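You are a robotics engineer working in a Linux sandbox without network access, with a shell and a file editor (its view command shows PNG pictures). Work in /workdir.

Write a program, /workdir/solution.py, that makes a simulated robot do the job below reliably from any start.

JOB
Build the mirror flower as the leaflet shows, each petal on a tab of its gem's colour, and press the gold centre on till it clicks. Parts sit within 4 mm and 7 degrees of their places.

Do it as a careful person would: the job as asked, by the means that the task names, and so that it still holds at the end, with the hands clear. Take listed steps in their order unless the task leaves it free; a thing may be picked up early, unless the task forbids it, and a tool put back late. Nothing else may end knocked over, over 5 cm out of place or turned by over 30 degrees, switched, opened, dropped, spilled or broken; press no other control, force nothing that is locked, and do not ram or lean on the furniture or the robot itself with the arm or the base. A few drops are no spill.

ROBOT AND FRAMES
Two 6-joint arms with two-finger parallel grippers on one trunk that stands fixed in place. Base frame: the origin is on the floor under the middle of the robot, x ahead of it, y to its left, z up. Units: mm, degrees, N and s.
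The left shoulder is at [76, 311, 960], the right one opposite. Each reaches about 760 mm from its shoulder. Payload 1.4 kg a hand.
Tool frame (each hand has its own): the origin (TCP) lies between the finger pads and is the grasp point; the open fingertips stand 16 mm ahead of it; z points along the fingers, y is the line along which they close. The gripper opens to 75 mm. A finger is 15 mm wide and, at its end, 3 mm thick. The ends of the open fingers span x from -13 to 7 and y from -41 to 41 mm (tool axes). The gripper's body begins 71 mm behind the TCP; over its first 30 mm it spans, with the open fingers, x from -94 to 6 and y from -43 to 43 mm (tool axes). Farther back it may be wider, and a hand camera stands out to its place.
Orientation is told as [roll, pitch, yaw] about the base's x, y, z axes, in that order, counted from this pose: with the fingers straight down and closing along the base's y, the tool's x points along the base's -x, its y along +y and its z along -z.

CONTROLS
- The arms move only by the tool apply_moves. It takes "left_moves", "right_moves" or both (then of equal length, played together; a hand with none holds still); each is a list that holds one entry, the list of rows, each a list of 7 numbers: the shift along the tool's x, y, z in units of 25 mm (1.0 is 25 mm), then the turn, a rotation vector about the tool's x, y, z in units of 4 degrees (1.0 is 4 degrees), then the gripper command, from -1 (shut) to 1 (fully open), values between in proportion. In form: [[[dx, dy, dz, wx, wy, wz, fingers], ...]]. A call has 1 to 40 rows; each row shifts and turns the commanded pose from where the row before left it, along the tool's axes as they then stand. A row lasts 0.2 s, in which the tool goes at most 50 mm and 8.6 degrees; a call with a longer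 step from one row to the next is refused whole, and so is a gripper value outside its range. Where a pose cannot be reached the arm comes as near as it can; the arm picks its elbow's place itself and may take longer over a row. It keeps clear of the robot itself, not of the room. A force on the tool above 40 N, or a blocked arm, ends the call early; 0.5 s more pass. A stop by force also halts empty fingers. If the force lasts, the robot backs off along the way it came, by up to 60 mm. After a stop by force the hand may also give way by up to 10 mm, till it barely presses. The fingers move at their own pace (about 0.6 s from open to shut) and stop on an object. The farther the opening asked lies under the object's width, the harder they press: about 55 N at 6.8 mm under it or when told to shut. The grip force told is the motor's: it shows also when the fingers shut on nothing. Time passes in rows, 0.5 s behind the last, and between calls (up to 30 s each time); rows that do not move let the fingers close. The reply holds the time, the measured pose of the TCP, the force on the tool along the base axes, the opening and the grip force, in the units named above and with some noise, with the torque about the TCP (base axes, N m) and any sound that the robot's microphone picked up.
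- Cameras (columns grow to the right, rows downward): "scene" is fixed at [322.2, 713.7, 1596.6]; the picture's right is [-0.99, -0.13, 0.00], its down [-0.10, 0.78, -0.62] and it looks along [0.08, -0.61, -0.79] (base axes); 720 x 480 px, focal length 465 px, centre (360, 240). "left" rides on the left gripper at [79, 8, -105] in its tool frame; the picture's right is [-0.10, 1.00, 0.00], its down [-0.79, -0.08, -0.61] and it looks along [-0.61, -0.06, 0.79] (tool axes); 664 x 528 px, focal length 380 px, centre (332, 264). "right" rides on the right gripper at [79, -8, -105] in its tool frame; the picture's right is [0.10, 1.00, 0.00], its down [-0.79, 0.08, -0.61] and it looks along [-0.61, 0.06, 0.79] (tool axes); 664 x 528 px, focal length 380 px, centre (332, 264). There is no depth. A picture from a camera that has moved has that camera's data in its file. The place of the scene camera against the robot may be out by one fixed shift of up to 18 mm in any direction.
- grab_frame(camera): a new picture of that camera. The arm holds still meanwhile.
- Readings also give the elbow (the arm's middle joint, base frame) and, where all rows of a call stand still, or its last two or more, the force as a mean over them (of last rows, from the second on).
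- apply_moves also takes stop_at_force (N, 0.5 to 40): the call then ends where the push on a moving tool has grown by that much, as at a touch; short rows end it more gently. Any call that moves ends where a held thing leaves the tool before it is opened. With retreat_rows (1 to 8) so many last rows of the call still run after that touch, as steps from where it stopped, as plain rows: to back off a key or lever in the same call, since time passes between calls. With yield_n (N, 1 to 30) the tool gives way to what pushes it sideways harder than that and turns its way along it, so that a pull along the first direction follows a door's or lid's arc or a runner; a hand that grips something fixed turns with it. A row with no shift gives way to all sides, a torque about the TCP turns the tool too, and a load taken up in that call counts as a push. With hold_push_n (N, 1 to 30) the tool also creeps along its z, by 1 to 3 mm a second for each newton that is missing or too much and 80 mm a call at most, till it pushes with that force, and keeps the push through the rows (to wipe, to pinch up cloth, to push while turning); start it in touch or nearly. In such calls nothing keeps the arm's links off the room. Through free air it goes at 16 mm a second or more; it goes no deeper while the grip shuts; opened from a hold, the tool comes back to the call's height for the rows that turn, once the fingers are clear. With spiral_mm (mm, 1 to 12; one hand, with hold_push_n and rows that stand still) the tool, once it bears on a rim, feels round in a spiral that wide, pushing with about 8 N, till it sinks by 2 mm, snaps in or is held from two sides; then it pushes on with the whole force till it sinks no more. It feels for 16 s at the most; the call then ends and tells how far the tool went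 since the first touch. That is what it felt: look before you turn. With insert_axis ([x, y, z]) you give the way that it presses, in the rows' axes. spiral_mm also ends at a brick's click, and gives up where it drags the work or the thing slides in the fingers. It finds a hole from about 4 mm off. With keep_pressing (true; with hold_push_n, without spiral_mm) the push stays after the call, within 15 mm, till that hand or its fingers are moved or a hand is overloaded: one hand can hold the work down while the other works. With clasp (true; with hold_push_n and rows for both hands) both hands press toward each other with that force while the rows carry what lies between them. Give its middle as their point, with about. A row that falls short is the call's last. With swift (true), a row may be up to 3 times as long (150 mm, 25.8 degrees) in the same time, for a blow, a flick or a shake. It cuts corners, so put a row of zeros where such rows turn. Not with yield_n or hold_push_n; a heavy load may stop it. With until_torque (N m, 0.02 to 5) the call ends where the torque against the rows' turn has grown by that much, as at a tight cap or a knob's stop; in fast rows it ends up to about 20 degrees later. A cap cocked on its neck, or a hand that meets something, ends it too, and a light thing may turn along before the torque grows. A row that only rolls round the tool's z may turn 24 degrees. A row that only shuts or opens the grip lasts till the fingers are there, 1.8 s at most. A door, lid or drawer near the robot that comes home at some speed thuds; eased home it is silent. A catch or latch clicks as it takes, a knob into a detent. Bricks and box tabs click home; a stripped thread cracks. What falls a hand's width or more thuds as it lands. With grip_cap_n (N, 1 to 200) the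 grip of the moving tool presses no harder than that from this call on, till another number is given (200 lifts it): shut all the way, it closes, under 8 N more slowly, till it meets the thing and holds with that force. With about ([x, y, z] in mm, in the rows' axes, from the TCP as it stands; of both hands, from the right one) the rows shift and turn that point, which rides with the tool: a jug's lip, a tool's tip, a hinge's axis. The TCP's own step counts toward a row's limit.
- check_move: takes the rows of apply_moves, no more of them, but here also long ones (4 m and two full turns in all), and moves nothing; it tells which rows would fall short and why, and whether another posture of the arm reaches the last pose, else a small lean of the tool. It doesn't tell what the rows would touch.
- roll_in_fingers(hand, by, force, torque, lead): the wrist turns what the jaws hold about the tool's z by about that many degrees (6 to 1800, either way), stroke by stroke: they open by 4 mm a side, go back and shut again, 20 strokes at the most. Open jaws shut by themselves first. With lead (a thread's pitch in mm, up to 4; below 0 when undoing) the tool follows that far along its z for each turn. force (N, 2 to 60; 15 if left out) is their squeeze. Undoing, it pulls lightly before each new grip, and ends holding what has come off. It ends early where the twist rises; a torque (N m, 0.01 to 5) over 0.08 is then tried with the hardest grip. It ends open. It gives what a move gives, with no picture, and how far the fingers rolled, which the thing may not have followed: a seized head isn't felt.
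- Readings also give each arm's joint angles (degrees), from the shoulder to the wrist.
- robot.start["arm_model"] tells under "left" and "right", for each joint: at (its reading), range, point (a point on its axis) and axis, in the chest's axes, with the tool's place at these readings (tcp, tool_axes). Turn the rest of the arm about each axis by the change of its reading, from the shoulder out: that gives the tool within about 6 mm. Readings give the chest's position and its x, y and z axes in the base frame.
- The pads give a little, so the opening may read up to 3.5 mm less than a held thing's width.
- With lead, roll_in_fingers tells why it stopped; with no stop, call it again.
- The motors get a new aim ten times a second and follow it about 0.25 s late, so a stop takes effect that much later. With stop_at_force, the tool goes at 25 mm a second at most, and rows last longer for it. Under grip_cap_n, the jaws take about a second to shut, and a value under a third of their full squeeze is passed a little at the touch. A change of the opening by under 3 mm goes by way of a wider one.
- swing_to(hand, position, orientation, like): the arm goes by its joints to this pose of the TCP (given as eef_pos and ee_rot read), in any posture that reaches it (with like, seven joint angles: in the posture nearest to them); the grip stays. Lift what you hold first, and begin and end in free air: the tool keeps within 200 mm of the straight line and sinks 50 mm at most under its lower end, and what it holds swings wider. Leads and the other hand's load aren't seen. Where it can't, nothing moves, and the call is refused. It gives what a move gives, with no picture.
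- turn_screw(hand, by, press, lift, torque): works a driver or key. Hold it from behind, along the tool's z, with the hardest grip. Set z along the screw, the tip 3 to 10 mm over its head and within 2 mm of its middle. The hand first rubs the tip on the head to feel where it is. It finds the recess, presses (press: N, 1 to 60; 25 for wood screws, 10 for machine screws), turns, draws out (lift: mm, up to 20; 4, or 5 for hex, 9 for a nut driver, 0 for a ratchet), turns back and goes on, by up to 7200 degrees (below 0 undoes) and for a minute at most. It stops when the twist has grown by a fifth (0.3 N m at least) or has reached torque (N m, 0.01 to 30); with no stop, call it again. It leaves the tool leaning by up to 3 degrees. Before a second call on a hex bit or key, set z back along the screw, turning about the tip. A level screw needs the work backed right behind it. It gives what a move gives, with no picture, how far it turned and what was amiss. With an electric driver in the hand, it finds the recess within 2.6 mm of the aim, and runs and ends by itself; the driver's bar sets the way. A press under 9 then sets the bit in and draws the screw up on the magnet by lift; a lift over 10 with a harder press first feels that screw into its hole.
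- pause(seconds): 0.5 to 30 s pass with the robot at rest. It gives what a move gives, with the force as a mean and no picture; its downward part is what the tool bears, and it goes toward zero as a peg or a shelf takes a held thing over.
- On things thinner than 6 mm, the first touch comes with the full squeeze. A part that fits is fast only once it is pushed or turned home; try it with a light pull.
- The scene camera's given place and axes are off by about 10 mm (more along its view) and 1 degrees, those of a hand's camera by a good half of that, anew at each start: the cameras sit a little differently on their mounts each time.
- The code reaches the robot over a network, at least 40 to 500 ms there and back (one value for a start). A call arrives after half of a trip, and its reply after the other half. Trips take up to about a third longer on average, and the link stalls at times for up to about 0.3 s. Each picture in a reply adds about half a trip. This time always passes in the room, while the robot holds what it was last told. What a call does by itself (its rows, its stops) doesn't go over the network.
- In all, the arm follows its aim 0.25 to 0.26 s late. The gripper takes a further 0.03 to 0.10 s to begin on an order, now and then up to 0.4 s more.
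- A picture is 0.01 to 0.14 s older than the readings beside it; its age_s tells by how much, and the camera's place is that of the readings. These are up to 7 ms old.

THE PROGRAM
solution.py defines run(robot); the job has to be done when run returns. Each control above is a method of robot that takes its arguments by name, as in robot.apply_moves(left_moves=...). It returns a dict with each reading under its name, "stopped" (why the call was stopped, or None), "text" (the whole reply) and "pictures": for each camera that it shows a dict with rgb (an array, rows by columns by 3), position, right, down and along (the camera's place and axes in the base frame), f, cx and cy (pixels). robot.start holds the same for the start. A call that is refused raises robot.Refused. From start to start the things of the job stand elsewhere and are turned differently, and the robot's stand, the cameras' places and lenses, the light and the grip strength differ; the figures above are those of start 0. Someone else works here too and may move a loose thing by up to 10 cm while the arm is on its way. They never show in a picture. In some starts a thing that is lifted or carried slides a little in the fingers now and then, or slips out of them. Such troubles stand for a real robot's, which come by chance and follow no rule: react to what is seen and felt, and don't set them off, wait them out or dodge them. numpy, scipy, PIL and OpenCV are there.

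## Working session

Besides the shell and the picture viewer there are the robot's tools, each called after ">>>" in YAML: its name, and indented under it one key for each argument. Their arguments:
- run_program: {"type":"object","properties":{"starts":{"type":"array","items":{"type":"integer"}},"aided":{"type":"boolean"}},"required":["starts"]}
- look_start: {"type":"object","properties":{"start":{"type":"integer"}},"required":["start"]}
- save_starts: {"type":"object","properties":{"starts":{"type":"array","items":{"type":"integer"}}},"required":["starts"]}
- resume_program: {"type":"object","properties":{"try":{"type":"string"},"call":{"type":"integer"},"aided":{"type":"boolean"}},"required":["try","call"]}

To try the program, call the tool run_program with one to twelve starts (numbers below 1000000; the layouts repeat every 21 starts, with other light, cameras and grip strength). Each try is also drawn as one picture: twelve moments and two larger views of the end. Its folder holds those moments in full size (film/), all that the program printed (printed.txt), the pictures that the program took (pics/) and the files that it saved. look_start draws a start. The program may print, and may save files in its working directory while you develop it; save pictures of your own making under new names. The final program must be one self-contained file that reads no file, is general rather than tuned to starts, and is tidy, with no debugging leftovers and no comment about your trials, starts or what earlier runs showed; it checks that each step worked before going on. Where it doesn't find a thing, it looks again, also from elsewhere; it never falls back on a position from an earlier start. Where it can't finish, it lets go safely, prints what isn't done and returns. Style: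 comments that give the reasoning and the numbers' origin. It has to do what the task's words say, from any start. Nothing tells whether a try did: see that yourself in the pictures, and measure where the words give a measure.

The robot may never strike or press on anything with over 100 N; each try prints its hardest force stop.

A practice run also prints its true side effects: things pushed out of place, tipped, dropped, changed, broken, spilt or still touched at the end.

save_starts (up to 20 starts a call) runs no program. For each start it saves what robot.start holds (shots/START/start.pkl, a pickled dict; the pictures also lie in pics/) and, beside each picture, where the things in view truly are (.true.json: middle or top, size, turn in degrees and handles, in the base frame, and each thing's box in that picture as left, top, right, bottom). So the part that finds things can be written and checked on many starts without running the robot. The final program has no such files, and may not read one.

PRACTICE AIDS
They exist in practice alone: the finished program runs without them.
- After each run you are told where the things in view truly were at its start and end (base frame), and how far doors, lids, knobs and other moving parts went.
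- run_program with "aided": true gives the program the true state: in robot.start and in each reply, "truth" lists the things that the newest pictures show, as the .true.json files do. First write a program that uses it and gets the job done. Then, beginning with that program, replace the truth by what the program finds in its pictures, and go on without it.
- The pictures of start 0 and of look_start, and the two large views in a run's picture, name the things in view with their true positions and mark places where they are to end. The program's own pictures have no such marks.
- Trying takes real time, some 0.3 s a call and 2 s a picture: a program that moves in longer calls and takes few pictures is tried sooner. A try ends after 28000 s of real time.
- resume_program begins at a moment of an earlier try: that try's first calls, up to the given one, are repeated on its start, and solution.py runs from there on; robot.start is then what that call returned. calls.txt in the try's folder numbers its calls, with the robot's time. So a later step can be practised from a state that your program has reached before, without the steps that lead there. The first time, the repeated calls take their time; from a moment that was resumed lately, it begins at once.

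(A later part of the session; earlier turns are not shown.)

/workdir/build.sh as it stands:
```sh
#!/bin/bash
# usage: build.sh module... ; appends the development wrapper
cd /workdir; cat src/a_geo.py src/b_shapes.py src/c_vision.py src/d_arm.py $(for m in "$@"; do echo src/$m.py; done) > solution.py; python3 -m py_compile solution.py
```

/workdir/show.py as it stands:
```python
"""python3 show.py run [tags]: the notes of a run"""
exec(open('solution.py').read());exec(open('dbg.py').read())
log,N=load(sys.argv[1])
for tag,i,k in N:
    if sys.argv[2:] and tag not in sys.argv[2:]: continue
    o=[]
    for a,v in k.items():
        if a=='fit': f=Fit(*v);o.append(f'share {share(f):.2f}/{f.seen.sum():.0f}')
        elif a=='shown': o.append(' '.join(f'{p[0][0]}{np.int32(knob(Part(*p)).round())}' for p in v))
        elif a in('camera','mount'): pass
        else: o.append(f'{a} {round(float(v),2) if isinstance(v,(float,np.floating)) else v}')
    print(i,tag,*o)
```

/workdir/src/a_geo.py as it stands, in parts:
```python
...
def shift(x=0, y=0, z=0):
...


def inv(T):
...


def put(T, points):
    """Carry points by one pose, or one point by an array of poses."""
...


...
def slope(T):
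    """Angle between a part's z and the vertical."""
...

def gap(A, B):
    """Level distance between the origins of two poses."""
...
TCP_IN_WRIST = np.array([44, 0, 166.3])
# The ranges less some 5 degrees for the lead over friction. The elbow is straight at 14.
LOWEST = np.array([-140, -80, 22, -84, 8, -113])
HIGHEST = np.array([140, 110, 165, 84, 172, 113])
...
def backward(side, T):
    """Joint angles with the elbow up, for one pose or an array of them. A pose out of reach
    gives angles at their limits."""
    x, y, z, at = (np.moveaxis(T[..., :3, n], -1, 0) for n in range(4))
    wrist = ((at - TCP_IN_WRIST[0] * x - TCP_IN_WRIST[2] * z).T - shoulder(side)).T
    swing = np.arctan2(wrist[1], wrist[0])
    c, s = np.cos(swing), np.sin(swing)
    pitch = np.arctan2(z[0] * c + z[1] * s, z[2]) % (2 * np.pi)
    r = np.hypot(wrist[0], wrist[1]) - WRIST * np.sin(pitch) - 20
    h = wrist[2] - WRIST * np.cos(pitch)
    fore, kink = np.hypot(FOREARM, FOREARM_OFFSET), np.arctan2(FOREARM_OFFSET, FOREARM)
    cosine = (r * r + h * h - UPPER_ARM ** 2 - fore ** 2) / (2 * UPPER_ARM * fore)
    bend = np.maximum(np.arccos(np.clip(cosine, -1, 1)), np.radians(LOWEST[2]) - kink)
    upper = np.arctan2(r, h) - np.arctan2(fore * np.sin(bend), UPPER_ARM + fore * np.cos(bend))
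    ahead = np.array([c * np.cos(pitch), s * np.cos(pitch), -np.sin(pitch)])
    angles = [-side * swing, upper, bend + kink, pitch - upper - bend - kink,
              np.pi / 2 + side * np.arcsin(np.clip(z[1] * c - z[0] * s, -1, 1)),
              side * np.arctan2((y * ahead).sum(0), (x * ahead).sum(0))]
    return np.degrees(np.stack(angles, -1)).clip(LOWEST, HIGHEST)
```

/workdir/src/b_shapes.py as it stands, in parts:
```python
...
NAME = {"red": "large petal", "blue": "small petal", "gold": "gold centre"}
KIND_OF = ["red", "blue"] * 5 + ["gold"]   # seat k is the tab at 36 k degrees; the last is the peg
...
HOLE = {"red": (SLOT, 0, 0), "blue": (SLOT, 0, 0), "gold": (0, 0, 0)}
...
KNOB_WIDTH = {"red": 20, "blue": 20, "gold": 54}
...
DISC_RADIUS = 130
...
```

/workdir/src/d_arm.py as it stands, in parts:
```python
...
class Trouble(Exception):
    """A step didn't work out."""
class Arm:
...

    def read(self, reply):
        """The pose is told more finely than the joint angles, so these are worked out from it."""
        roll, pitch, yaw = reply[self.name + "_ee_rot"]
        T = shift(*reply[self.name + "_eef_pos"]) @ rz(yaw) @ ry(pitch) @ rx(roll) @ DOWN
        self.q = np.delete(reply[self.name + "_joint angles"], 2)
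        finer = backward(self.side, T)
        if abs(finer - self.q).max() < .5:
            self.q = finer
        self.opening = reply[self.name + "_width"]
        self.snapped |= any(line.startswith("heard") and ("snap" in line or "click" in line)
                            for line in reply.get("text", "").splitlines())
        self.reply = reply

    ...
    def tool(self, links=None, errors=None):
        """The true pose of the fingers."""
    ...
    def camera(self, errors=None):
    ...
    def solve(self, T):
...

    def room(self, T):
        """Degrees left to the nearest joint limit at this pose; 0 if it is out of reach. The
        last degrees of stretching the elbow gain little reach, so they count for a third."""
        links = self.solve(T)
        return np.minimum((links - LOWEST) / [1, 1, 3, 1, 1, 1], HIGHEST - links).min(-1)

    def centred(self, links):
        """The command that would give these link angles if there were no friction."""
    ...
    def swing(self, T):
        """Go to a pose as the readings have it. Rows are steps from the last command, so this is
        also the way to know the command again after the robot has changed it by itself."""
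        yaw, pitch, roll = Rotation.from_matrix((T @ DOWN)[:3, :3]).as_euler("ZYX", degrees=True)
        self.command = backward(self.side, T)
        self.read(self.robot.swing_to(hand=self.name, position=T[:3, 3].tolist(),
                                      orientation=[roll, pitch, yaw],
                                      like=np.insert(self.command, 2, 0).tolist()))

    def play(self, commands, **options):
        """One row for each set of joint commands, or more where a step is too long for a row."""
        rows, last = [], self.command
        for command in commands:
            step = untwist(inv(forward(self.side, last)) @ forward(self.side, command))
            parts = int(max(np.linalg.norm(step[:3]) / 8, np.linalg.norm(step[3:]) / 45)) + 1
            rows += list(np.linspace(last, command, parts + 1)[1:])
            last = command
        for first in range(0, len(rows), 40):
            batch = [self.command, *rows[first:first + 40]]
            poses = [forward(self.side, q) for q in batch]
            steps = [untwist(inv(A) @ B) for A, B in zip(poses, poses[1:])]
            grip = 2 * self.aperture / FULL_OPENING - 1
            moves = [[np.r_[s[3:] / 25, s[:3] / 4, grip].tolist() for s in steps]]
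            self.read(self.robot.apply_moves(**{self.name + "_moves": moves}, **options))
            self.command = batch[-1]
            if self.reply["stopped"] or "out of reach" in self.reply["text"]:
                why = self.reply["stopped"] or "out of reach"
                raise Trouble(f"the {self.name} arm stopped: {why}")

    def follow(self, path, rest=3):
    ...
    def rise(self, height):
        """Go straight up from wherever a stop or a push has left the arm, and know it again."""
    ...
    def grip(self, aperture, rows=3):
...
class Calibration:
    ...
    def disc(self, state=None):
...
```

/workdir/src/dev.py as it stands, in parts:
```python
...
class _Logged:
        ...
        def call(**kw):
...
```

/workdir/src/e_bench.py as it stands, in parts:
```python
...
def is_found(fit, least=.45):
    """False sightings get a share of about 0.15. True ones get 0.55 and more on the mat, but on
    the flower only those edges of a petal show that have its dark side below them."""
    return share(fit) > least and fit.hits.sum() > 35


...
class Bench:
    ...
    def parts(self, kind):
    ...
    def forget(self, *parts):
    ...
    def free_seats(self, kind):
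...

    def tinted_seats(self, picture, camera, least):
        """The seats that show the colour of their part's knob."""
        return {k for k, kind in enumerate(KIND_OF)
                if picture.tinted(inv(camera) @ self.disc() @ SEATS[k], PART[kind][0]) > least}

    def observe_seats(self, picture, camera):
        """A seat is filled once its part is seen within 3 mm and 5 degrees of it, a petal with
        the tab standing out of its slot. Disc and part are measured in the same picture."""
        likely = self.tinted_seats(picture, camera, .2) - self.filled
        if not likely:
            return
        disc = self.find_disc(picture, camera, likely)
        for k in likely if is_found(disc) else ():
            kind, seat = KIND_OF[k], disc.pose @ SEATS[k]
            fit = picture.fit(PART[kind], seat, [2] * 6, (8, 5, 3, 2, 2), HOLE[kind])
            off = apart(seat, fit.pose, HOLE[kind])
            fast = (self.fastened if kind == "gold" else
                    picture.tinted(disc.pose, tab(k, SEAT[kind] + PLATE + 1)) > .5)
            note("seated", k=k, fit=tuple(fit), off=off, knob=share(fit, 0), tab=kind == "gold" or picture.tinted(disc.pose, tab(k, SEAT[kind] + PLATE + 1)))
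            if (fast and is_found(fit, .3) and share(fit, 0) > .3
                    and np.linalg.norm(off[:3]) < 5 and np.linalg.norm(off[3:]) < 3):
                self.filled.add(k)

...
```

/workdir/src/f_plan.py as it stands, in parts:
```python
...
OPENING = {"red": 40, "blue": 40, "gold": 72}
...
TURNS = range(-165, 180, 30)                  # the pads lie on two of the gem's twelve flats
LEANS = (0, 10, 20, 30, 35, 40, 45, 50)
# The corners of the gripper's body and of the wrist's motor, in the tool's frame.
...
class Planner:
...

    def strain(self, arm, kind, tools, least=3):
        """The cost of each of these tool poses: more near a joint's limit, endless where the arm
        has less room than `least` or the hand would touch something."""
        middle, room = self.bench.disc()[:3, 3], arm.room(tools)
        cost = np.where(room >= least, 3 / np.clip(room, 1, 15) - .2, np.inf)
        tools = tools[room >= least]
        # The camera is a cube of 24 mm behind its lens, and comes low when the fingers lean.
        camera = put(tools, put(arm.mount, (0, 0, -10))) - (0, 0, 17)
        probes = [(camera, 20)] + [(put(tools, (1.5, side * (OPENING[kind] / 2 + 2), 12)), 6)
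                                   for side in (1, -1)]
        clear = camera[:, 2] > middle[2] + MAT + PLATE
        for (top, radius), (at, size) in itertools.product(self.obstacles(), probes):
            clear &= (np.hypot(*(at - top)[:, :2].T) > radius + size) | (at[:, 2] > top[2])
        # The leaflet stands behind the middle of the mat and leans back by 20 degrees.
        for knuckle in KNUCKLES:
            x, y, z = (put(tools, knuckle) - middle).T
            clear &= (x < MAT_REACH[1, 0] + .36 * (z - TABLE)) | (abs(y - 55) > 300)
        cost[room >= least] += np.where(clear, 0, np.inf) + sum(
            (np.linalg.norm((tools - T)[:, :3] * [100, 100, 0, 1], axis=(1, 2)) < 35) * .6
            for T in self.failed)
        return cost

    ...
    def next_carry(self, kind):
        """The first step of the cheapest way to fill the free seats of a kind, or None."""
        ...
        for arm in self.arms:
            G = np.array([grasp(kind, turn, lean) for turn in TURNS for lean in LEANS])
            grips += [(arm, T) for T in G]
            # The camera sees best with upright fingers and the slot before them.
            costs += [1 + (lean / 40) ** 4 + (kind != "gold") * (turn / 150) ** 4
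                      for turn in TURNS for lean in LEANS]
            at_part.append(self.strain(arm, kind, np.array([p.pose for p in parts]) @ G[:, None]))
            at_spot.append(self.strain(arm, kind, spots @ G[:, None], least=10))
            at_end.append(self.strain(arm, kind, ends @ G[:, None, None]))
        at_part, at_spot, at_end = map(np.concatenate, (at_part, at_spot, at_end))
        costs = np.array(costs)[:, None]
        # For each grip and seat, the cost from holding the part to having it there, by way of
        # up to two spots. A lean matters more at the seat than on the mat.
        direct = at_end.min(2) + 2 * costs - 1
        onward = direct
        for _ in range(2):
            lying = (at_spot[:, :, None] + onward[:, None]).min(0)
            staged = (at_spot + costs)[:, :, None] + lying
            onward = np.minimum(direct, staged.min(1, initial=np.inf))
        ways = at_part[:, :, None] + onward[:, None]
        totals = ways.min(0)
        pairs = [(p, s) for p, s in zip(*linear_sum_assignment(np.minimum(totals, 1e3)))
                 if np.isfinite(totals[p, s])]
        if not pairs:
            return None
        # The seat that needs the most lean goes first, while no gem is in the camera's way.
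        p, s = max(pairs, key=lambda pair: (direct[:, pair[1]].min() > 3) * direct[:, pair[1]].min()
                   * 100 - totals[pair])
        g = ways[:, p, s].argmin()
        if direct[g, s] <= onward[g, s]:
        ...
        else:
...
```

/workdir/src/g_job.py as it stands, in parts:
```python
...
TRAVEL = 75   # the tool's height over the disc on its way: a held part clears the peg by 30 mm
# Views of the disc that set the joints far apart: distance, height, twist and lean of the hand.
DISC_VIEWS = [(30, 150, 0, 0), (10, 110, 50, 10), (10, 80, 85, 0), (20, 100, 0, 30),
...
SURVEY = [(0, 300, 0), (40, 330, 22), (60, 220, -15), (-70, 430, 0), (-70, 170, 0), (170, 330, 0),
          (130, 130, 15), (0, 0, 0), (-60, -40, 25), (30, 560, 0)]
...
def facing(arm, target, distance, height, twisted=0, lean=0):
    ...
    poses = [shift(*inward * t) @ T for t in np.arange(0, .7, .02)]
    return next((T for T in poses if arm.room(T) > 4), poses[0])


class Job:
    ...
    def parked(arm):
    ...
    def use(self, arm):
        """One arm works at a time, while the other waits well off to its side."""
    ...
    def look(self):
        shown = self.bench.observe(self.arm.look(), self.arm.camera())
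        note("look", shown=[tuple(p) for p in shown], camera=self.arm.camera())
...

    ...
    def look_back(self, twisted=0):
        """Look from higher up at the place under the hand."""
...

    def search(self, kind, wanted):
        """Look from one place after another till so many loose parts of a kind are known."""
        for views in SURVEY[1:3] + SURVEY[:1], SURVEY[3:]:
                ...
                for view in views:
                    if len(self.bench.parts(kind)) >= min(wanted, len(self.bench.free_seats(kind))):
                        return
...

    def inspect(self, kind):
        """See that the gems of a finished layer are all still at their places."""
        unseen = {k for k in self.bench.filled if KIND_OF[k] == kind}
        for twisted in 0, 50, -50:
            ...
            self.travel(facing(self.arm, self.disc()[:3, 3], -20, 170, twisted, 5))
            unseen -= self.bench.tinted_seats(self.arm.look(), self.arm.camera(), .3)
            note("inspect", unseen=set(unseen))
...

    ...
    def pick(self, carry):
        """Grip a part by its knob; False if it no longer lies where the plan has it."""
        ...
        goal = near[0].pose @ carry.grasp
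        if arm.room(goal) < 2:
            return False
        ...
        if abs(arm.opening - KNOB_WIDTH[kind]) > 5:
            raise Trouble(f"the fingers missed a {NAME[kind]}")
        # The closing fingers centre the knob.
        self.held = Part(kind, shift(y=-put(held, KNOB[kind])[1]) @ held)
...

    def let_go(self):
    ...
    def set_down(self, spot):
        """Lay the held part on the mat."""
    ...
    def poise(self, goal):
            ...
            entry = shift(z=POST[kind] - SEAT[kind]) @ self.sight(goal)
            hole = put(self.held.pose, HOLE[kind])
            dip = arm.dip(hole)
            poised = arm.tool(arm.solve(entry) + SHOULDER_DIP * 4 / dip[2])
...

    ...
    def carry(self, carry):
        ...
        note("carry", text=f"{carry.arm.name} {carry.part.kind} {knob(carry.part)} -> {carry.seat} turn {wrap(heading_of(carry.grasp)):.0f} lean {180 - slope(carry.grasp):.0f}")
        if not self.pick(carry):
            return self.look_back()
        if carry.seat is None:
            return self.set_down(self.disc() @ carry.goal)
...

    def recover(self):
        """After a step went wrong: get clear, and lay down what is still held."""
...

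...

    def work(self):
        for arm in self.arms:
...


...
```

View /workdir/v.png

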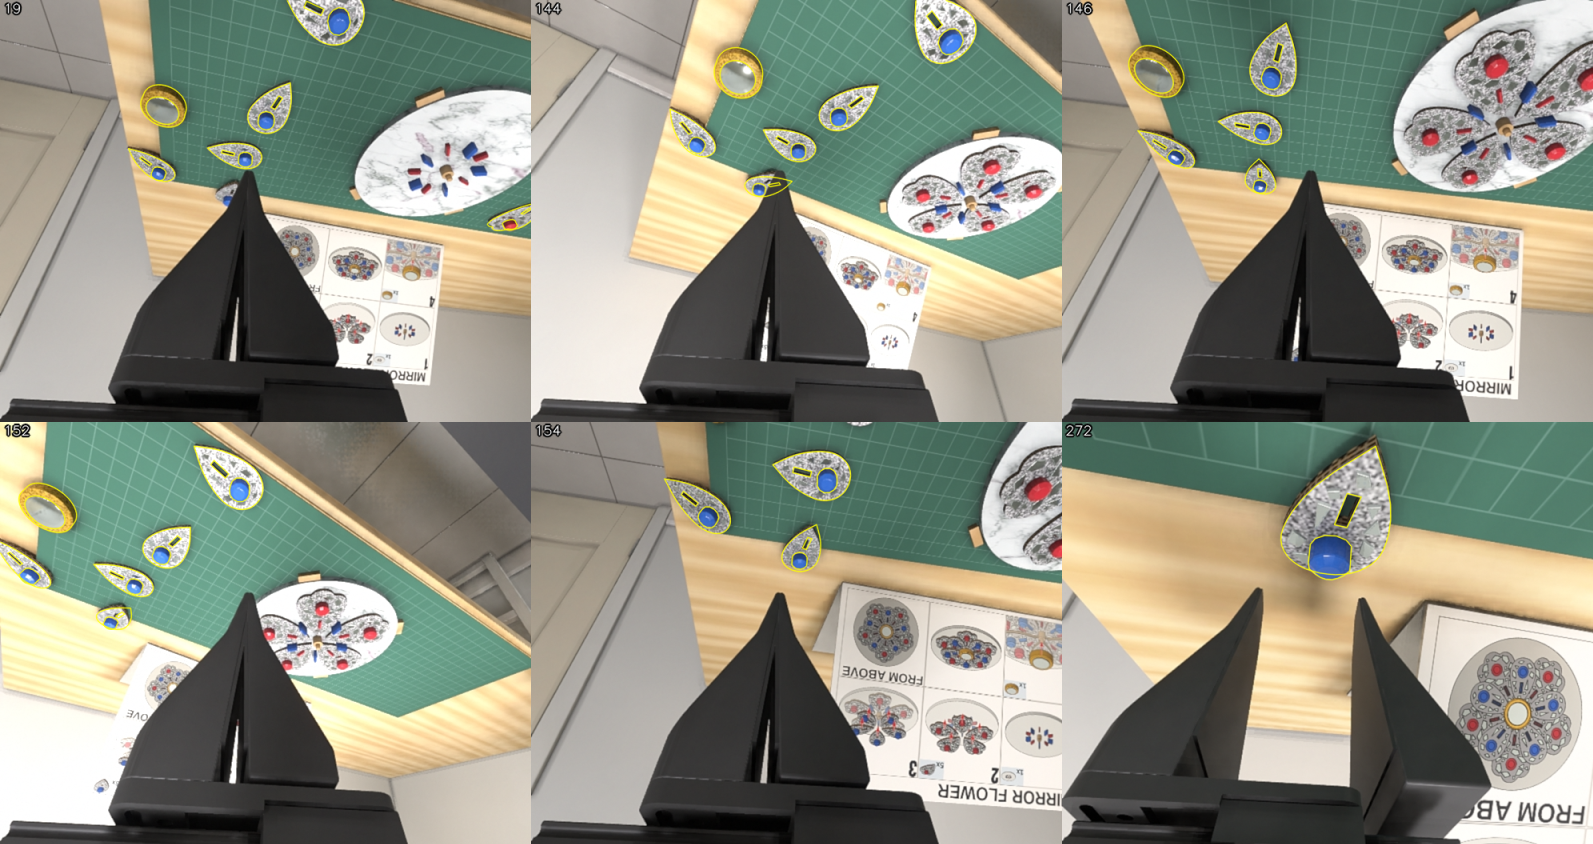

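```bash
cd /workdir; cp -r src src_v1; python3 - <<'EOF'
import re
def sub(f,a,b):
    s=open(f).read(); assert s.count(a)==1,(f,a,s.count(a)); open(f,'w').write(s.replace(a,b))
A,D,E,F,G=['src/%s.py'%n for n in('a_geo','d_arm','e_bench','f_plan','g_job')]
sub(A,'''# The ranges less some 5 degrees for the lead over friction. The elbow is straight at 14.
LOWEST = np.array([-140, -80, 22, -84, 8, -113])''','''# The ranges less some 5 degrees for the lead over friction. The elbow is straight at 14; below 28
# its friction alone can read as a force that stops the arm.
LOWEST = np.array([-140, -80, 28, -84, 8, -113])''')
sub(A,'''    return np.degrees(np.stack(angles, -1)).clip(LOWEST, HIGHEST)
''','''    return np.degrees(np.stack(angles, -1)).clip(LOWEST, HIGHEST)


def room(links):
    """Degrees left to the nearest joint limit; 0 for a pose out of reach."""
    return np.minimum(links - LOWEST, HIGHEST - links).min(-1)
''')
sub(D,'''    def room(self, T):
        """Degrees left to the nearest joint limit at this pose; 0 if it is out of reach. The
        last degrees of stretching the elbow gain little reach, so they count for a third."""
        links = self.solve(T)
        return np.minimum((links - LOWEST) / [1, 1, 3, 1, 1, 1], HIGHEST - links).min(-1)

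''','')
sub(D,'''    def read(self, reply):''','''    def call(self, control, **arguments):
        try:
            self.read(control(**arguments))
        except self.robot.Refused as refusal:
            raise Trouble(f"the {self.name} arm refused a move: {refusal}")
        if self.reply["stopped"] or "out of reach" in self.reply["text"]:
            raise Trouble(f"the {self.name} arm fell short: {self.reply['stopped'] or 'no reach'}")

    def read(self, reply):''')
sub(D,'''        self.read(self.robot.swing_to(hand=self.name, position=T[:3, 3].tolist(),
                                      orientation=[roll, pitch, yaw],
                                      like=np.insert(self.command, 2, 0).tolist()))''','''        self.call(self.robot.swing_to, hand=self.name, position=T[:3, 3].tolist(),
                  orientation=[roll, pitch, yaw], like=np.insert(self.command, 2, 0).tolist())''')
sub(D,'''            self.read(self.robot.apply_moves(**{self.name + "_moves": moves}, **options))
            self.command = batch[-1]
            if self.reply["stopped"] or "out of reach" in self.reply["text"]:
                why = self.reply["stopped"] or "out of reach"
                raise Trouble(f"the {self.name} arm stopped: {why}")
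''','''            self.call(self.robot.apply_moves, **{self.name + "_moves": moves}, **options)
            self.command = batch[-1]
''')
sub(E,'fit.hits.sum() > 35','fit.hits.sum() > 25')
sub(F,'LEANS = (0, 10, 20, 30, 35, 40, 45, 50)','LEANS = (0, 10, 20, 25, 30, 35, 40, 45)')
sub(F,'''    def strain(self, arm, kind, tools, least=3):
        """The cost of each of these tool poses: more near a joint's limit, endless where the arm
        has less room than `least` or the hand would touch something."""
        middle, room = self.bench.disc()[:3, 3], arm.room(tools)
        cost = np.where(room >= least, 3 / np.clip(room, 1, 15) - .2, np.inf)
        tools = tools[room >= least]
''','''    def strain(self, arm, kind, tools, care=.4, least=3):
        """The cost of each of these tool poses: more near a joint's limit, endless where the arm
        has less room than `least` or the hand would touch something. An elbow bent by less than
        60 degrees trembles as the arm moves; `care` is how much that counts."""
        middle, links = self.bench.disc()[:3, 3], arm.solve(tools)
        reached = room(links) >= least
        cost = np.where(reached, 3 / np.clip(room(links), 1, 15) - .2, np.inf)
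        cost += care * (np.maximum(60 - links[..., 2], 0) / 20) ** 2
        tools = tools[reached]
''')
sub(F,'cost[room >= least] +=','cost[reached] +=')
sub(F,'ends @ G[:, None, None]))','ends @ G[:, None, None], care=2))')
sub(F,'''        # The seat that needs the most lean goes first, while no gem is in the camera's way.
        p, s = max(pairs, key=lambda pair: (direct[:, pair[1]].min() > 3) * direct[:, pair[1]].min()
                   * 100 - totals[pair])
''','''        # First goes a part that has fallen on the flower; then the seat that needs the most lean,
        # while no gem is in the camera's way; else the easiest.
        fallen = [gap(part.pose @ shift(*HOLE[kind]), disc) < DISC_RADIUS for part in parts]
        hard = direct.min(0) * (direct.min(0) > 3)
        p, s = max(pairs, key=lambda pair: (fallen[pair[0]], hard[pair[1]], -totals[pair]))
''')
sub(G,'if arm.room(T) > 4)','if room(arm.solve(T)) > 8)')
sub(G,'''    def search(self, kind, wanted):
        """Look from one place after another till so many loose parts of a kind are known."""''','''    def search(self, kind):
        """Look from one place after another till a part is known for each free seat of a kind."""''')
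sub(G,'>= min(wanted, len(self.bench.free_seats(kind))):','>= len(self.bench.free_seats(kind)):')
sub(G,'if arm.room(goal) < 2:','if room(arm.solve(goal)) < 1:')
sub(G,'''> 5:
            raise Trouble(f"the fingers missed''','''> 5:
            arm.grip(OPENING[kind])
            raise Trouble(f"the fingers missed''')
sub(G,'''            hole = put(self.held.pose, HOLE[kind])
            dip =''','''            if room(arm.solve(entry)) <= 0 or slope(entry) < 180 - LEANS[-1] - 8:
                raise Trouble(f"a {NAME[kind]} has turned too far in the fingers")
            hole = put(self.held.pose, HOLE[kind])
            dip =''')
sub(G,'''        if not self.pick(carry):
            return self.look_back()
''','''        if not self.pick(carry):
            return
''')
s=open(G).read()
i=s.index('    def recover(self):')
s=s[:i]+'''    def get_clear(self):
        """Rise from wherever a step went wrong, and lay down what is still held."""
        arm = self.arm
        if self.held and self.held.kind == "gold" and arm.snapped:
            self.bench.fastened = True
            self.let_go()
        arm.rise(np.clip(self.disc()[2, 3] + TRAVEL - arm.tool()[2, 3], 0, 60))
        if self.held and arm.opening > KNOB_WIDTH[self.held.kind] - 6:
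            spots = self.planner.spots(self.held.kind)
            tools = spots @ inv(self.held.pose)
            way = np.linalg.norm((tools - arm.tool())[:, :3, 3], axis=1)
            self.set_down(spots[np.argmin(self.planner.strain(arm, self.held.kind, tools)
                                          + way / 500)])
        self.held = None

    def insist(self, step, *arguments, tries=4):
        """Take a step, and after a trouble get clear and take it again."""
        for attempt in range(tries):
            try:
                if attempt:
                    self.get_clear()
                return step(*arguments)
            except Trouble as trouble:
                print("Trouble:", trouble)
        raise Trouble(f"{tries} troubles in a row")

    def advance(self, kind):
        """Carry one part of a kind, or once its seats are all filled, check them."""
        self.search(kind)
        if self.bench.free_seats(kind):
            carry = self.bench.parts(kind) and self.planner.next_carry(kind)
            if not carry:
                self.bench.forget(*self.bench.parts(kind))   # so that they are all sought anew
                raise Trouble(f"no {NAME[kind]} is found that can be brought to a free seat")
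            try:
                self.carry(carry)
            except Trouble as trouble:
                print("Trouble:", trouble)
                self.planner.failed.append(self.arm.tool())
                self.insist(self.get_clear)
                self.look_back()
        if not self.bench.free_seats(kind):
            self.inspect(kind)

    def work(self):
        for arm in self.arms:
            self.arm = arm
            self.insist(arm.swing, self.parked(arm))
        for arm in self.arms[::-1]:
            self.insist(self.calibrate, arm, tries=2)
            self.insist(self.survey, arm, *SURVEY[0])
        for kind in NAME:
            for _ in range(CARRIES):
                if self.bench.free_seats(kind):
                    self.insist(self.advance, kind, tries=3)
            if self.bench.free_seats(kind):
                raise Trouble(f"{CARRIES} carries weren't enough")


def run(robot):
    job = Job(robot)
    for step in job.work, lambda: job.insist(job.leave):
        try:
            step()
        except Trouble as trouble:
            print("Gave up:", trouble)
    missing = [f"{len(seats)} x {NAME[kind]}" for kind in NAME
               if (seats := job.bench.free_seats(kind))]
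    print("Not seen in place: " + ", ".join(missing) if missing else "The flower is built.")
'''
s=s.replace('''    def work(self):''','''    def leave(self):
        if self.held:
            self.get_clear()
        self.use(None)

    def work(self):''')
s=s.replace('''# Views of the disc that set''','''CARRIES = 20  # the most for one kind of part: five seats, each with a new grip and two mishaps
# Views of the disc that set''')
open(G,'w').write(s)
EOF
sed -i 's/^CARRIES = 20 /CARRIES = 12 /' src/g_job.py; ./build.sh e_bench f_plan g_job dev; cat t_plan.py; time python3 t_plan.py
```

```text
exec(open('solution.py').read());exec(open('dbg.py').read())
import json
class R: pass
DISCS={**{k:(467,0) for k in(0,8,19)},**{k:(467,50) for k in(1,3,9,11)},**{k:(467,-50) for k in(2,12,13,16,18)},**{k:(517,-100) for k in(4,7,10)},5:(517,50),6:(517,50),14:(617,-50),15:(467,-100),17:(417,0)}
for n in map(int,sys.argv[1:]) if sys.argv[1:] else range(20):
    r=R();r.start=pickle.load(open(f'shots/{n}/start.pkl','rb'))
    cal=Calibration();cal.state[:4]=[*DISCS[n],758,0]
    arms=[Arm(r,k,cal.errors(k)) for k in('left','right')];b=Bench(cal);pl=Planner(arms,b)
    seen={}
    for f in glob.glob(f'shots/{n}/pics/*.true.json'):
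        for t in json.load(open(f))['things']: seen[tuple(t['centre'])]=t
    for t in seen.values():
        k={'large':'red','small':'blue','gold':'gold'}.get(t['name'].split()[0])
        if k: b.loose.append(Part(k,shift(*t['centre'][:2],748)@rz(t['yaw']+90)@shift(x=-{'red':65.5,'blue':55.3,'gold':0}[k])))
    out=[];t0=time.time()
    for k in NAME:
        for it in range(20):
            if not b.parts(k): break
            c=pl.next_carry(k)
            if not c: out.append('NO '+k);break
            b.forget(c.part)
            lean=round(180-slope(c.grasp));turn=round(wrap(heading_of(c.grasp)))
            out.append(f"{c.arm.name[0].upper()}{'*' if c.seat is None else c.seat}({turn},{lean})")
            if c.seat is None: b.loose.append(Part(k,b.disc()@c.goal))
            else: b.filled.add(c.seat)
        out.append('|')
    print(n,DISCS[n],len(b.filled),' '.join(out),round(time.time()-t0,1))
0 (467, 0) 11 L6(15,10) L4(75,0) L2(-75,10) L0(-15,30) L8(15,30) | R7(45,0) R9(45,20) R5(-75,20) R1(15,30) R3(-105,25) | R10(-75,20) | 4.6
1 (467, 50) 11 L2(-15,0) L4(-75,0) L6(75,0) L0(-15,25) L8(75,25) | R5(-45,0) L1(-45,20) R3(-45,30) R9(45,30) R*(15,0) R7(45,0) | R10(-165,20) | 5.1
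2 (467, -50) 11 L4(75,10) L2(-45,20) L6(45,20) R8(-15,0) L0(-45,35) | R5(-45,0) R7(45,0) R1(-15,25) R3(-105,30) R9(135,25) | R10(-75,0) | 5.3
3 (467, 50) 11 L6(15,0) L2(-15,0) L4(75,0) L8(15,25) L0(-15,25) | R7(45,0) R5(-45,10) R3(-45,30) R9(45,30) L1(-105,25) | R10(-105,20) | 4.8
4 (517, -100) 11 L4(-75,0) L2(-75,30) L6(75,35) R0(45,35) R8(135,10) | R5(-45,0) R7(45,0) R3(-15,20) R9(75,20) R1(-15,30) | R10(165,35) | 3.7
5 (517, 50) 11 L4(-75,0) L6(75,10) L2(-45,20) L0(-15,35) L8(45,35) | R7(75,25) R5(-105,30) R9(75,35) R*(75,0) L1(-45,25) R*(-15,40) L3(-45,0) | R10(-165,30) | 5.5
6 (517, 50) 11 L4(-75,0) L6(75,10) L2(-45,20) L8(45,30) L0(-45,35) | R5(-75,25) R7(75,25) L1(-45,25) R*(-15,0) L3(-45,20) R9(75,35) | R10(-165,30) | 4.8
7 (517, -100) 11 L4(105,25) L6(75,35) R0(45,35) R*(-75,25) R2(-45,25) L*(75,10) R8(45,20) | R7(45,0) R5(-45,0) R3(-15,20) R1(-15,30) R9(75,35) | R10(105,0) | 4.6
8 (467, 0) 11 L2(-15,0) L6(15,10) L4(75,0) L0(-15,30) L8(15,30) | R7(45,0) R5(-45,0) R9(45,20) R3(-75,20) R1(15,30) | R10(75,20) | 3.8
9 (467, 50) 11 L2(-15,0) L4(-75,0) L6(75,0) L0(-15,25) L8(45,25) | L1(-45,20) R5(-75,20) R7(75,20) R9(75,25) R3(-45,30) | R10(-135,20) | 4.8
10 (517, -100) 11 L4(-75,0) L2(-75,30) R*(-75,20) R8(-15,0) L6(75,35) R0(45,35) | R7(45,0) R5(-45,0) R1(-15,30) R3(-105,30) R*(-135,40) R9(45,20) | R10(135,0) | 4.4
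11 (467, 50) 10 L2(-15,0) L6(75,0) L4(-75,0) L0(-15,25) | R7(45,0) R5(-45,0) L1(-75,25) R9(45,30) R3(-105,35) | L10(-75,20) | 4.5
12 (467, -50) 11 L4(75,0) L2(-45,20) R8(-15,0) L6(75,30) L0(-45,35) | R5(-45,0) R7(45,0) R1(15,25) R3(-105,20) R9(105,20) | R10(15,0) | 3.7
13 (467, -50) 11 L4(75,0) L2(-45,20) L6(45,20) R8(-15,0) L*(-15,10) R0(15,25) | R5(-45,0) R9(15,20) R3(-75,20) R1(15,25) R7(-135,25) | R10(-165,20) | 4.8
14 (617, -50) 9 L2(-75,45) L4(-135,35) L6(105,40) R*(-165,40) R8(105,40) NO red | R9(45,45) R3(-75,40) R5(-105,25) R7(105,30) NO blue | R10(75,35) | 3.8
15 (467, -100) 11 R8(-15,0) L4(75,20) L2(-75,25) R0(45,30) L6(105,25) | R3(15,0) R5(-45,0) R1(-15,20) R7(105,30) R9(105,30) | R10(-165,0) | 4.2
16 (467, -50) 11 L4(75,0) L2(-45,20) L6(45,20) R8(-15,0) L0(-45,35) | R7(45,0) R5(-45,0) R1(-15,25) R9(45,25) R3(-105,20) | R10(-105,25) | 3.9
17 (417, 0) 11 L6(15,0) L2(-75,0) L4(75,0) L0(-15,20) L8(15,20) | R5(-45,0) R7(45,0) R1(-15,20) R9(75,20) R3(-75,20) | R10(-105,0) | 3.7
18 (467, -50) 11 L4(75,0) L6(45,20) L2(-45,20) R8(-15,0) L0(-45,35) | R7(75,20) R1(-15,25) R5(-75,20) R3(-105,20) R9(105,25) | R10(15,0) | 4.6
19 (467, 0) 11 L6(15,10) L2(-75,10) L4(-75,0) L0(-45,30) L8(45,30) | R5(-45,0) R7(45,0) R9(45,20) R3(-75,20) R*(135,30) L1(-45,20) | R10(-165,20) | 5.1
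real	1m32.002s
user	1m25.095s
sys	0m3.881s
```

```bash
cd /workdir; python3 - <<'EOF'
def sub(f,a,b):
    s=open(f).read(); assert s.count(a)==1,(f,a,s.count(a)); open(f,'w').write(s.replace(a,b))
A,D,E,F,G=['src/%s.py'%n for n in('a_geo','d_arm','e_bench','f_plan','g_job')]
sub(G,'''    def inspect(self, kind):
        """See that the gems of a finished layer are all still at their places."""
        unseen = {k for k in self.bench.filled if KIND_OF[k] == kind}''','''    def inspect(self):
        """After each layer, see that all that was put on is still at its place."""
        unseen = set(self.bench.filled)''')
sub(G,'self.arm.camera(), .3)','self.arm.camera())')
sub(G,'self.inspect(kind)','self.inspect()')
sub(E,'def tinted_seats(self, picture, camera, least):','def tinted_seats(self, picture, camera):')
sub(E,'PART[kind][0]) > least}','PART[kind][0]) > .2}')
sub(E,'self.tinted_seats(picture, camera, .2)','self.tinted_seats(picture, camera)')
EOF
./build.sh e_bench f_plan g_job dev
```

```text
(no output)
```

>>> run_program:
  starts: [20,7,23]

```text
start 20: the program ran to its end; ended at 660 s after 282 calls; force stops 0; side effects: none; picture: runs/013_start20/film.png
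truly, at the start (base frame, mm): large flower petal middle [329.0, 374.0, 758.0], turned -161.0 degrees; large flower petal middle [381.0, 233.0, 758.0], turned -90.0 degrees; large flower petal middle [369.0, 144.0, 758.0], turned 90.0 degrees; large flower petal middle [547.0, 356.0, 758.0], turned 19.0 degrees; large flower petal middle [567.0, 179.0, 758.0], turned -69.0 degrees; small flower petal middle [365.0, -241.0, 758.0], turned -86.0 degrees; small flower petal middle [332.0, -339.0, 758.0], turned 109.0 degrees; small flower petal middle [430.0, -470.0, 758.0], turned 45.0 degrees; small flower petal middle [552.0, -261.0, 758.0], turned 81.0 degrees; small flower petal middle [515.0, -333.0, 758.0], turned -90.0 degrees; gold flower centre middle [583.0, -422.0, 755.0], turned -152.0 degrees; marble disc middle [467.0, -50.0, 765.0], turned -90.0 degrees; green project board middle [455.0, -50.0, 748.0], turned -90.0 degrees
truly, at the end (base frame, mm): large flower petal middle [414.0, -90.0, 768.0], turned 125.0 degrees; large flower petal middle [414.0, -12.0, 768.0], turned 53.0 degrees; large flower petal middle [486.0, -115.0, 768.0], turned -163.0 degrees; large flower petal middle [488.0, 10.0, 768.0], turned -19.0 degrees; large flower petal middle [533.0, -54.0, 768.0], turned -91.0 degrees; small flower petal middle [512.0, -21.0, 775.0], turned -55.0 degrees; small flower petal middle [449.0, -105.0, 775.0], turned 161.0 degrees; small flower petal middle [451.0, 1.0, 775.0], turned 17.0 degrees; small flower petal middle [412.0, -51.0, 775.0], turned 90.0 degrees; small flower petal middle [511.0, -85.0, 775.0], turned -127.0 degrees; gold flower centre middle [467.0, -52.0, 780.0], turned -137.0 degrees
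The flower is built.
calls 283 real 988 cpu 65

start 7: the program ran to its end; ended at 1079 s after 444 calls; force stops 0; side effects: none; picture: runs/013_start7/film.png
truly, at the start (base frame, mm): large flower petal middle [457.0, 349.0, 755.0], turned -168.0 degrees; large flower petal middle [431.0, 183.0, 758.0], turned -90.0 degrees; large flower petal middle [419.0, 94.0, 758.0], turned 90.0 degrees; large flower petal middle [576.0, 258.0, 758.0], turned 106.0 degrees; large flower petal middle [604.0, 112.0, 758.0], turned -169.0 degrees; small flower petal middle [457.0, -367.0, 758.0], turned -11.0 degrees; small flower petal middle [368.0, -383.0, 758.0], turned 160.0 degrees; small flower petal middle [675.0, -409.0, 757.0], turned 174.0 degrees; small flower petal middle [588.0, -295.0, 758.0], turned -54.0 degrees; small flower petal middle [439.0, -494.0, 758.0], turned -46.0 degrees; gold flower centre middle [544.0, -458.0, 755.0], turned 44.0 degrees
truly, at the end (base frame, mm): large flower petal middle [462.0, -62.0, 768.0], turned 54.0 degrees; large flower petal middle [581.0, -100.0, 768.0], turned -89.0 degrees; large flower petal middle [537.0, -38.0, 768.0], turned -20.0 degrees; large flower petal middle [536.0, -163.0, 768.0], turned -162.0 degrees; large flower petal middle [463.0, -139.0, 768.0], turned 125.0 degrees; small flower petal middle [460.0, -101.0, 775.0], turned 90.0 degrees; small flower petal middle [561.0, -133.0, 775.0], turned -125.0 degrees; small flower petal middle [676.0, -409.0, 757.0], turned 174.0 degrees; small flower petal middle [560.0, -67.0, 775.0], turned -53.0 degrees; small flower petal middle [499.0, -153.0, 775.0], turned 162.0 degrees; gold flower centre middle [544.0, -458.0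, 755.0], turned 44.0 degrees
Trouble: no small petal is found that can be brought to a free seat
Trouble: no small petal is found that can be brought to a free seat
Trouble: no small petal is found that can be brought to a free seat
Gave up: 3 troubles in a row
Not seen in place: 1 x small petal, 1 x gold centre
calls 445 real 1268 cpu 96

start 23: the program ran to its end; ended at 654 s after 282 calls; force stops 0; side effects: none; picture: runs/013_start23/film.png
truly, at the start (base frame, mm): large flower petal middle [393.0, 391.0, 756.0], turned 5.0 degrees; large flower petal middle [380.0, 262.0, 758.0], turned -67.0 degrees; large flower petal middle [369.0, 144.0, 758.0], turned 90.0 degrees; large flower petal middle [621.0, 303.0, 758.0], turned 12.0 degrees; large flower petal middle [554.0, 165.0, 758.0], turned 94.0 degrees; small flower petal middle [509.0, -260.0, 758.0], turned -122.0 degrees; small flower petal middle [636.0, -432.0, 755.0], turned 51.0 degrees; small flower petal middle [340.0, -443.0, 758.0], turned -142.0 degrees; small flower petal middle [457.0, -387.0, 758.0], turned -27.0 degrees; small flower petal middle [643.0, -321.0, 755.0], turned 95.0 degrees; gold flower centre middle [514.0, -490.0, 752.0], turned 65.0 degrees
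truly, at the end (base frame, mm): large flower petal middle [486.0, 12.0, 768.0], turned -18.0 degrees; large flower petal middle [411.0, -88.0, 768.0], turned 125.0 degrees; large flower petal middle [485.0, -113.0, 768.0], turned -164.0 degrees; large flower petal middle [531.0, -52.0, 768.0], turned -92.0 degrees; large flower petal middle [413.0, -11.0, 768.0], turned 53.0 degrees; small flower petal middle [510.0, -18.0, 775.0], turned -55.0 degrees; small flower petal middle [448.0, 2.0, 775.0], turned 19.0 degrees; small flower petal middle [447.0, -103.0, 775.0], turned 161.0 degrees; small flower petal middle [410.0, -50.0, 775.0], turned 90.0 degrees; small flower petal middle [510.0, -84.0, 775.0], turned -126.0 degrees; gold flower centre middle [465.0, -51.0, 780.0], turned -55.0 degrees
The flower is built.
calls 283 real 963 cpu 58
```

```bash
cd /workdir; for r in 013_start20 013_start23; do echo $r; python3 show.py $r carry sunk inspect push | cut -c1-120; done; echo; python3 show.py 013_start7 carry sunk inspect look | cut -c1-160
```

```text
013_start20
37 carry text left red [398.53 242.79 764.19] -> 4 turn 75 lean 0
56 sunk left [-0.32  0.03  0.06  1.67 -1.6  -0.68]
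59 carry text left red [535.88 384.68 764.78] -> 2 turn -45 lean 20
76 sunk left [ 0.28  0.22 -0.17  1.01  0.27 -0.59]
79 carry text left red [333.82 358.02 766.07] -> 6 turn 45 lean 20
91 sunk left [-0.14  0.12 -0.04  0.8  -0.94 -0.87]
95 carry text right red [344.23 151.57 760.3 ] -> 8 turn -15 lean 0
115 sunk left [-0.32 -0.17  0.23  0.75  0.26 -1.47]
119 carry text left red [584.74 192.1  765.09] -> 0 turn -45 lean 35
132 sunk left [ 0.02 -0.04 -0.5   0.6   0.21 -0.17]
137 inspect unseen {6}
139 inspect unseen set()
139 carry text left blue [438.25  81.67 786.57] -> 5 turn 45 lean 0
142 carry text right blue [ 319.27 -350.81  766.66] -> 7 turn 45 lean 0
158 sunk left [-0.75 -0.17  0.05  0.69  0.16 -1.44]
161 carry text right blue [ 533.92 -318.07  769.75] -> 9 turn 15 lean 20
163 carry text right blue [ 529.72 -332.57  768.65] -> 9 turn 15 lean 20
182 sunk left [-0.08 -0.18  0.75  1.3   1.26 -0.91]
185 carry text right blue [ 417.28 -457.02  768.4 ] -> 3 turn -75 lean 20
198 sunk left [-0.31 -0.41  0.31  1.16  0.48 -1.53]
201 carry text right blue [ 523.42 -274.84  770.08] -> 5 turn -75 lean 20
203 carry text right blue [ 533.97 -258.7   768.61] -> 5 turn -75 lean 20
217 sunk left [ -0.86   0.15  -0.29  -0.43  -1.45 -11.48]
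224 sunk left [-0.16  0.31 -1.05  0.4   1.98 -1.45]
227 carry text right blue [ 384.61 -240.46  769.67] -> 1 turn -15 lean 25
244 sunk left [-0.61  0.07  0.12  1.01  1.15 -0.93]
249 inspect unseen set()
249 carry text right gold [ 579.06 -422.8   759.13] -> 10 turn -15 lean 20
266 sunk left [ -0.48   0.34   0.81  -1.33   0.23 -11.37]
274 sunk left [-0.55  0.23  0.35 -0.55  0.29 -0.29]
281 inspect unseen set()
013_start23
37 carry text left red [533.38 170.   764.32] -> 4 turn 75 lean 0
49 sunk left [-0.31 -0.26  0.04  0.57 -2.03 -0.62]
52 carry text left red [391.46 415.13 762.59] -> 2 turn -45 lean 20
68 sunk left [ 0.29  0.06  0.44  0.62 -0.35 -0.17]
71 carry text left red [399.34 275.5  764.74] -> 6 turn 45 lean 20
87 sunk left [-0.   -0.09  0.17  0.45 -0.81 -0.08]
91 carry text right red [351.84 148.58 764.16] -> 8 turn -15 lean 0
108 sunk left [-0.3  -0.14  0.97  0.81 -0.39 -0.92]
112 carry text left red [607.14 317.2  766.52] -> 0 turn -45 lean 35
127 sunk left [ 0.08  0.11  0.66  0.28 -0.21 -0.  ]
132 inspect unseen set()
133 carry text right blue [ 352.95 -461.12  765.58] -> 7 turn 45 lean 0
147 sunk left [-0.31 -0.12  0.29  0.7   0.13 -1.76]
150 carry text right blue [ 466.08 -369.15  765.54] -> 5 turn -45 lean 0
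162 sunk left [  0.24   1.17  -0.61  -1.95  -2.66 -11.27]
174 sunk left [-0.15  0.38 -1.08 -0.36  0.67 -1.88]
177 carry text right blue [ 522.16 -257.17  768.97] -> 1 turn -15 lean 25
192 sunk left [ 0.15  0.24  0.03  1.55  0.75 -0.77]
195 carry text right blue [ 625.09 -416.89  767.41] -> 3 turn -105 lean 30
197 carry text right blue [ 624.01 -421.31  764.58] -> None turn -135 lean 35
209 carry text left blue [326.43 111.18 767.49] -> 3 turn -45 lean 0
223 sunk left [-0.23 -0.11  0.24  0.87  0.76 -0.35]
227 carry text right blue [ 624.54 -323.8   764.85] -> None turn 135 lean 35
238 carry text right blue [ 326.49 -408.85  767.32] -> 9 turn 15 lean 20
254 sunk left [-0.16  0.73 -1.04  1.42 -1.68 -0.43]
259 inspect unseen set()
259 carry text right gold [ 515.49 -488.93  757.92] -> 10 turn 75 lean 0
274 sunk left [-0.27  0.68 -0.45  0.05 -1.11 -0.55]
281 inspect unseen set()

19 look b[ 378 -396  771] b[ 474 -346  771] b[ 467 -477  771] b[ 612 -279  771] g[ 560 -452  763]
52 look r[477 332 768] r[415  99 768] r[466 187 769] r[571 256 769] r[627  94 761] b[ 606 -263  771]
52 carry text left red [477.18 332.33 768.11] -> 4 turn 135 lean 25
54 look r[574 254 767] r[481 331 766]
72 sunk left [-0.37 -0.03 -0.07  1.22 -1.66 -1.39]
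75 look b[ 617 -278  766] b[ 477 -329  771]
75 carry text left red [627.33  93.82 761.3 ] -> 6 turn 75 lean 35
77 look r[623  95 765]
89 sunk left [ 0.08  0.03 -0.05 -0.12 -0.65 -0.64]
92 look b[ 617 -281  768] b[ 383 -383  772] g[ 561 -451  762]
93 carry text right red [414.54  98.96 768.35] -> 2 turn -75 lean 30
95 look r[416  95 770] r[467 183 770] r[574 256 768]
108 sunk left [-0.47 -0.34  0.38  1.22  0.37 -0.77]
111 look 
111 carry text right red [467.46 182.54 769.91] -> 0 turn 45 lean 35
113 look r[469 184 771] r[575 253 771]
127 sunk left [-0.11  0.05 -0.14  0.93  0.83 -0.15]
130 look r[573 237 772]
131 carry text left red [573.31 237.01 772.43] -> None turn 75 lean 20
133 look r[572 259 768]
133 carry text left red [571.58 259.27 768.3 ] -> None turn 75 lean 20
135 look r[571 259 768]
146 carry text right red [429.52 102.27 769.12] -> 8 turn 45 lean 20
148 look r[429 104 771]
158 sunk left [ 0.07 -0.09  0.19  0.25  0.38 -0.37]
161 look b[ 619 -280  770]
163 inspect unseen set()
165 look b[ 466 -479  772] b[ 474 -348  771] b[ 614 -282  771] g[ 560 -454  762]
167 look b[ 475 -349  772] b[ 467 -480  772] b[ 616 -284  772] g[ 562 -458  762]
169 look b[ 378 -397  772] b[ 474 -349  772] b[ 466 -480  773] b[ 615 -283  772] g[ 562 -457  763]
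172 look 
174 look b[ 472 -330  773] b[ 611 -268  773] b[ 463 -454  774] g[ 559 -454  757]
176 look b[ 611 -267  773]
178 look 
180 look b[ 379 -390  772] b[ 476 -340  773] b[ 466 -467  775] b[ 616 -276  773] g[ 567 -463  758]
182 look 
184 look b[ 614 -273  774]
186 look b[ 381 -391  773] b[ 478 -342  774] b[ 468 -469  776] g[ 563 -452  766]
188 look b[ 383 -397  773] b[ 480 -346  775] b[ 470 -477  777] g[ 568 -459  765]
190 look 
193 look b[ 376 -398  773] b[ 471 -349  774] b[ 462 -479  776] b[ 609 -284  774] g[ 556 -456  765]
195 look b[ 377 -397  774] b[ 464 -479  776] b[ 474 -349  774] b[ 614 -284  775] g[ 560 -457  765]
197 look b[ 475 -348  774] b[ 466 -478  776] b[ 613 -283  775] g[ 560 -455  765]
199 look b[ 614 -284  775] g[ 562 -458  761]
201 look b[ 614 -282  775]
203 look b[ 614 -282  775]
205 look b[ 464 -480  775] g[ 561 -455  761]
205 carry text right blue [ 474.86 -348.35  773.73] -> 5 turn -45 lean 0
207 look b[ 479 -349  771] g[ 564 -456  762]
219 sunk left [ 0.03  0.26  0.54 -0.5   1.47 -1.91]
222 look 
224 look b[ 464 -480  774] b[ 609 -287  776] g[ 560 -456  762]
226 look b[ 466 -478  774] b[ 613 -283  776] g[ 562 -458  762]
228 look b[ 378 -397  773] b[ 465 -479  774] b[ 610 -284  776] g[ 561 -457  763]
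231 look 
233 look b[ 608 -259  777] b[ 462 -446  776] g[ 559 -452  756]
234 carry text right blue [ 464.75 -478.99  774.5 ] -> 7 turn 15 lean 0
236 look b[ 469 -483  771] b[ 381 -402  772] g[ 564 -456  759]
247 sunk left [-0.16 -0.44  0.12  0.   -0.69 -1.25]
250 look b[ 613 -274  777]
250 carry text right blue [ 462.05 -446.35  776.1 ] -> 3 turn -45 lean 20
252 look b[ 616 -286  771] g[ 565 -456  762]
254 look b[ 614 -282  772] g[ 561 -454  761]
256 look b[ 615 -283  772] b[ 688 -424  772] g[ 562 -458  762]
256 carry text right blue [ 381.5  -401.51  772.01] -> 9 turn 45 lean 25
258 look b[ 383 -396  770] g[ 564 -455  762]
271 sunk left [-0.06 -0.15 -0.15 -0.01  1.44 -1.48]
274 look 
274 carry text right blue [ 615.36 -283.42  772.14] -> 1 turn -15 lean 30
276 look b[ 619 -283  771]
288 sunk left [ -0.24   0.14   0.12  -1.29   0.6  -11.39]
297 sunk left [  0.09   0.28   0.1   -1.19   0.84 -11.96]
306 sunk left [ 0.24 -0.28 -0.6   1.47 -0.02 -1.16]
309 look 
309 carry text right blue [ 687.95 -423.6   771.7 ] -> None turn 75 lean 40
311 look 
313 look g[ 560 -454  762]
315 look g[ 561 -458  762]
317 look g[ 561 -455  763]
320 look 
322 look g[ 560 -455  756]
324 look 
326 look 
328 look g[ 560 -451  765]
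330 look 
332 look 
334 look g[ 561 -451  766]
336 look g[ 566 -457  767]
338 look 
341 look g[ 555 -455  768]
343 look g[ 557 -454  768]
345 look g[ 559 -455  766]
347 look g[ 562 -457  760]
349 look 
351 look 
353 look g[ 562 -454  760]
358 look g[ 561 -455  760]
360 look g[ 562 -459  760]
362 look g[ 563 -456  761]
365 look 
367 look g[ 560 -456  756]
369 look 
371 look 
373 look g[ 561 -450  765]
375 look 
377 look 
379 look g[ 561 -452  765]
381 look g[ 567 -458  766]
383 look 
386 look g[ 556 -454  766]
388 look g[ 559 -454  766]
390 look g[ 559 -455  765]
392 look g[ 561 -456  762]
394 look 
396 look 
398 look g[ 561 -454  761]
403 look g[ 560 -455  761]
405 look g[ 562 -459  761]
407 look g[ 563 -455  762]
410 look 
412 look g[ 559 -453  756]
414 look 
416 look 
418 look g[ 569 -466  758]
420 look 
422 look 
424 look g[ 566 -461  759]
426 look g[ 571 -463  764]
428 look 
431 look g[ 557 -455  765]
433 look g[ 561 -457  764]
435 look g[ 560 -455  764]
437 look g[ 561 -457  761]
439 look 
441 look 
443 look g[ 561 -454  761]
```

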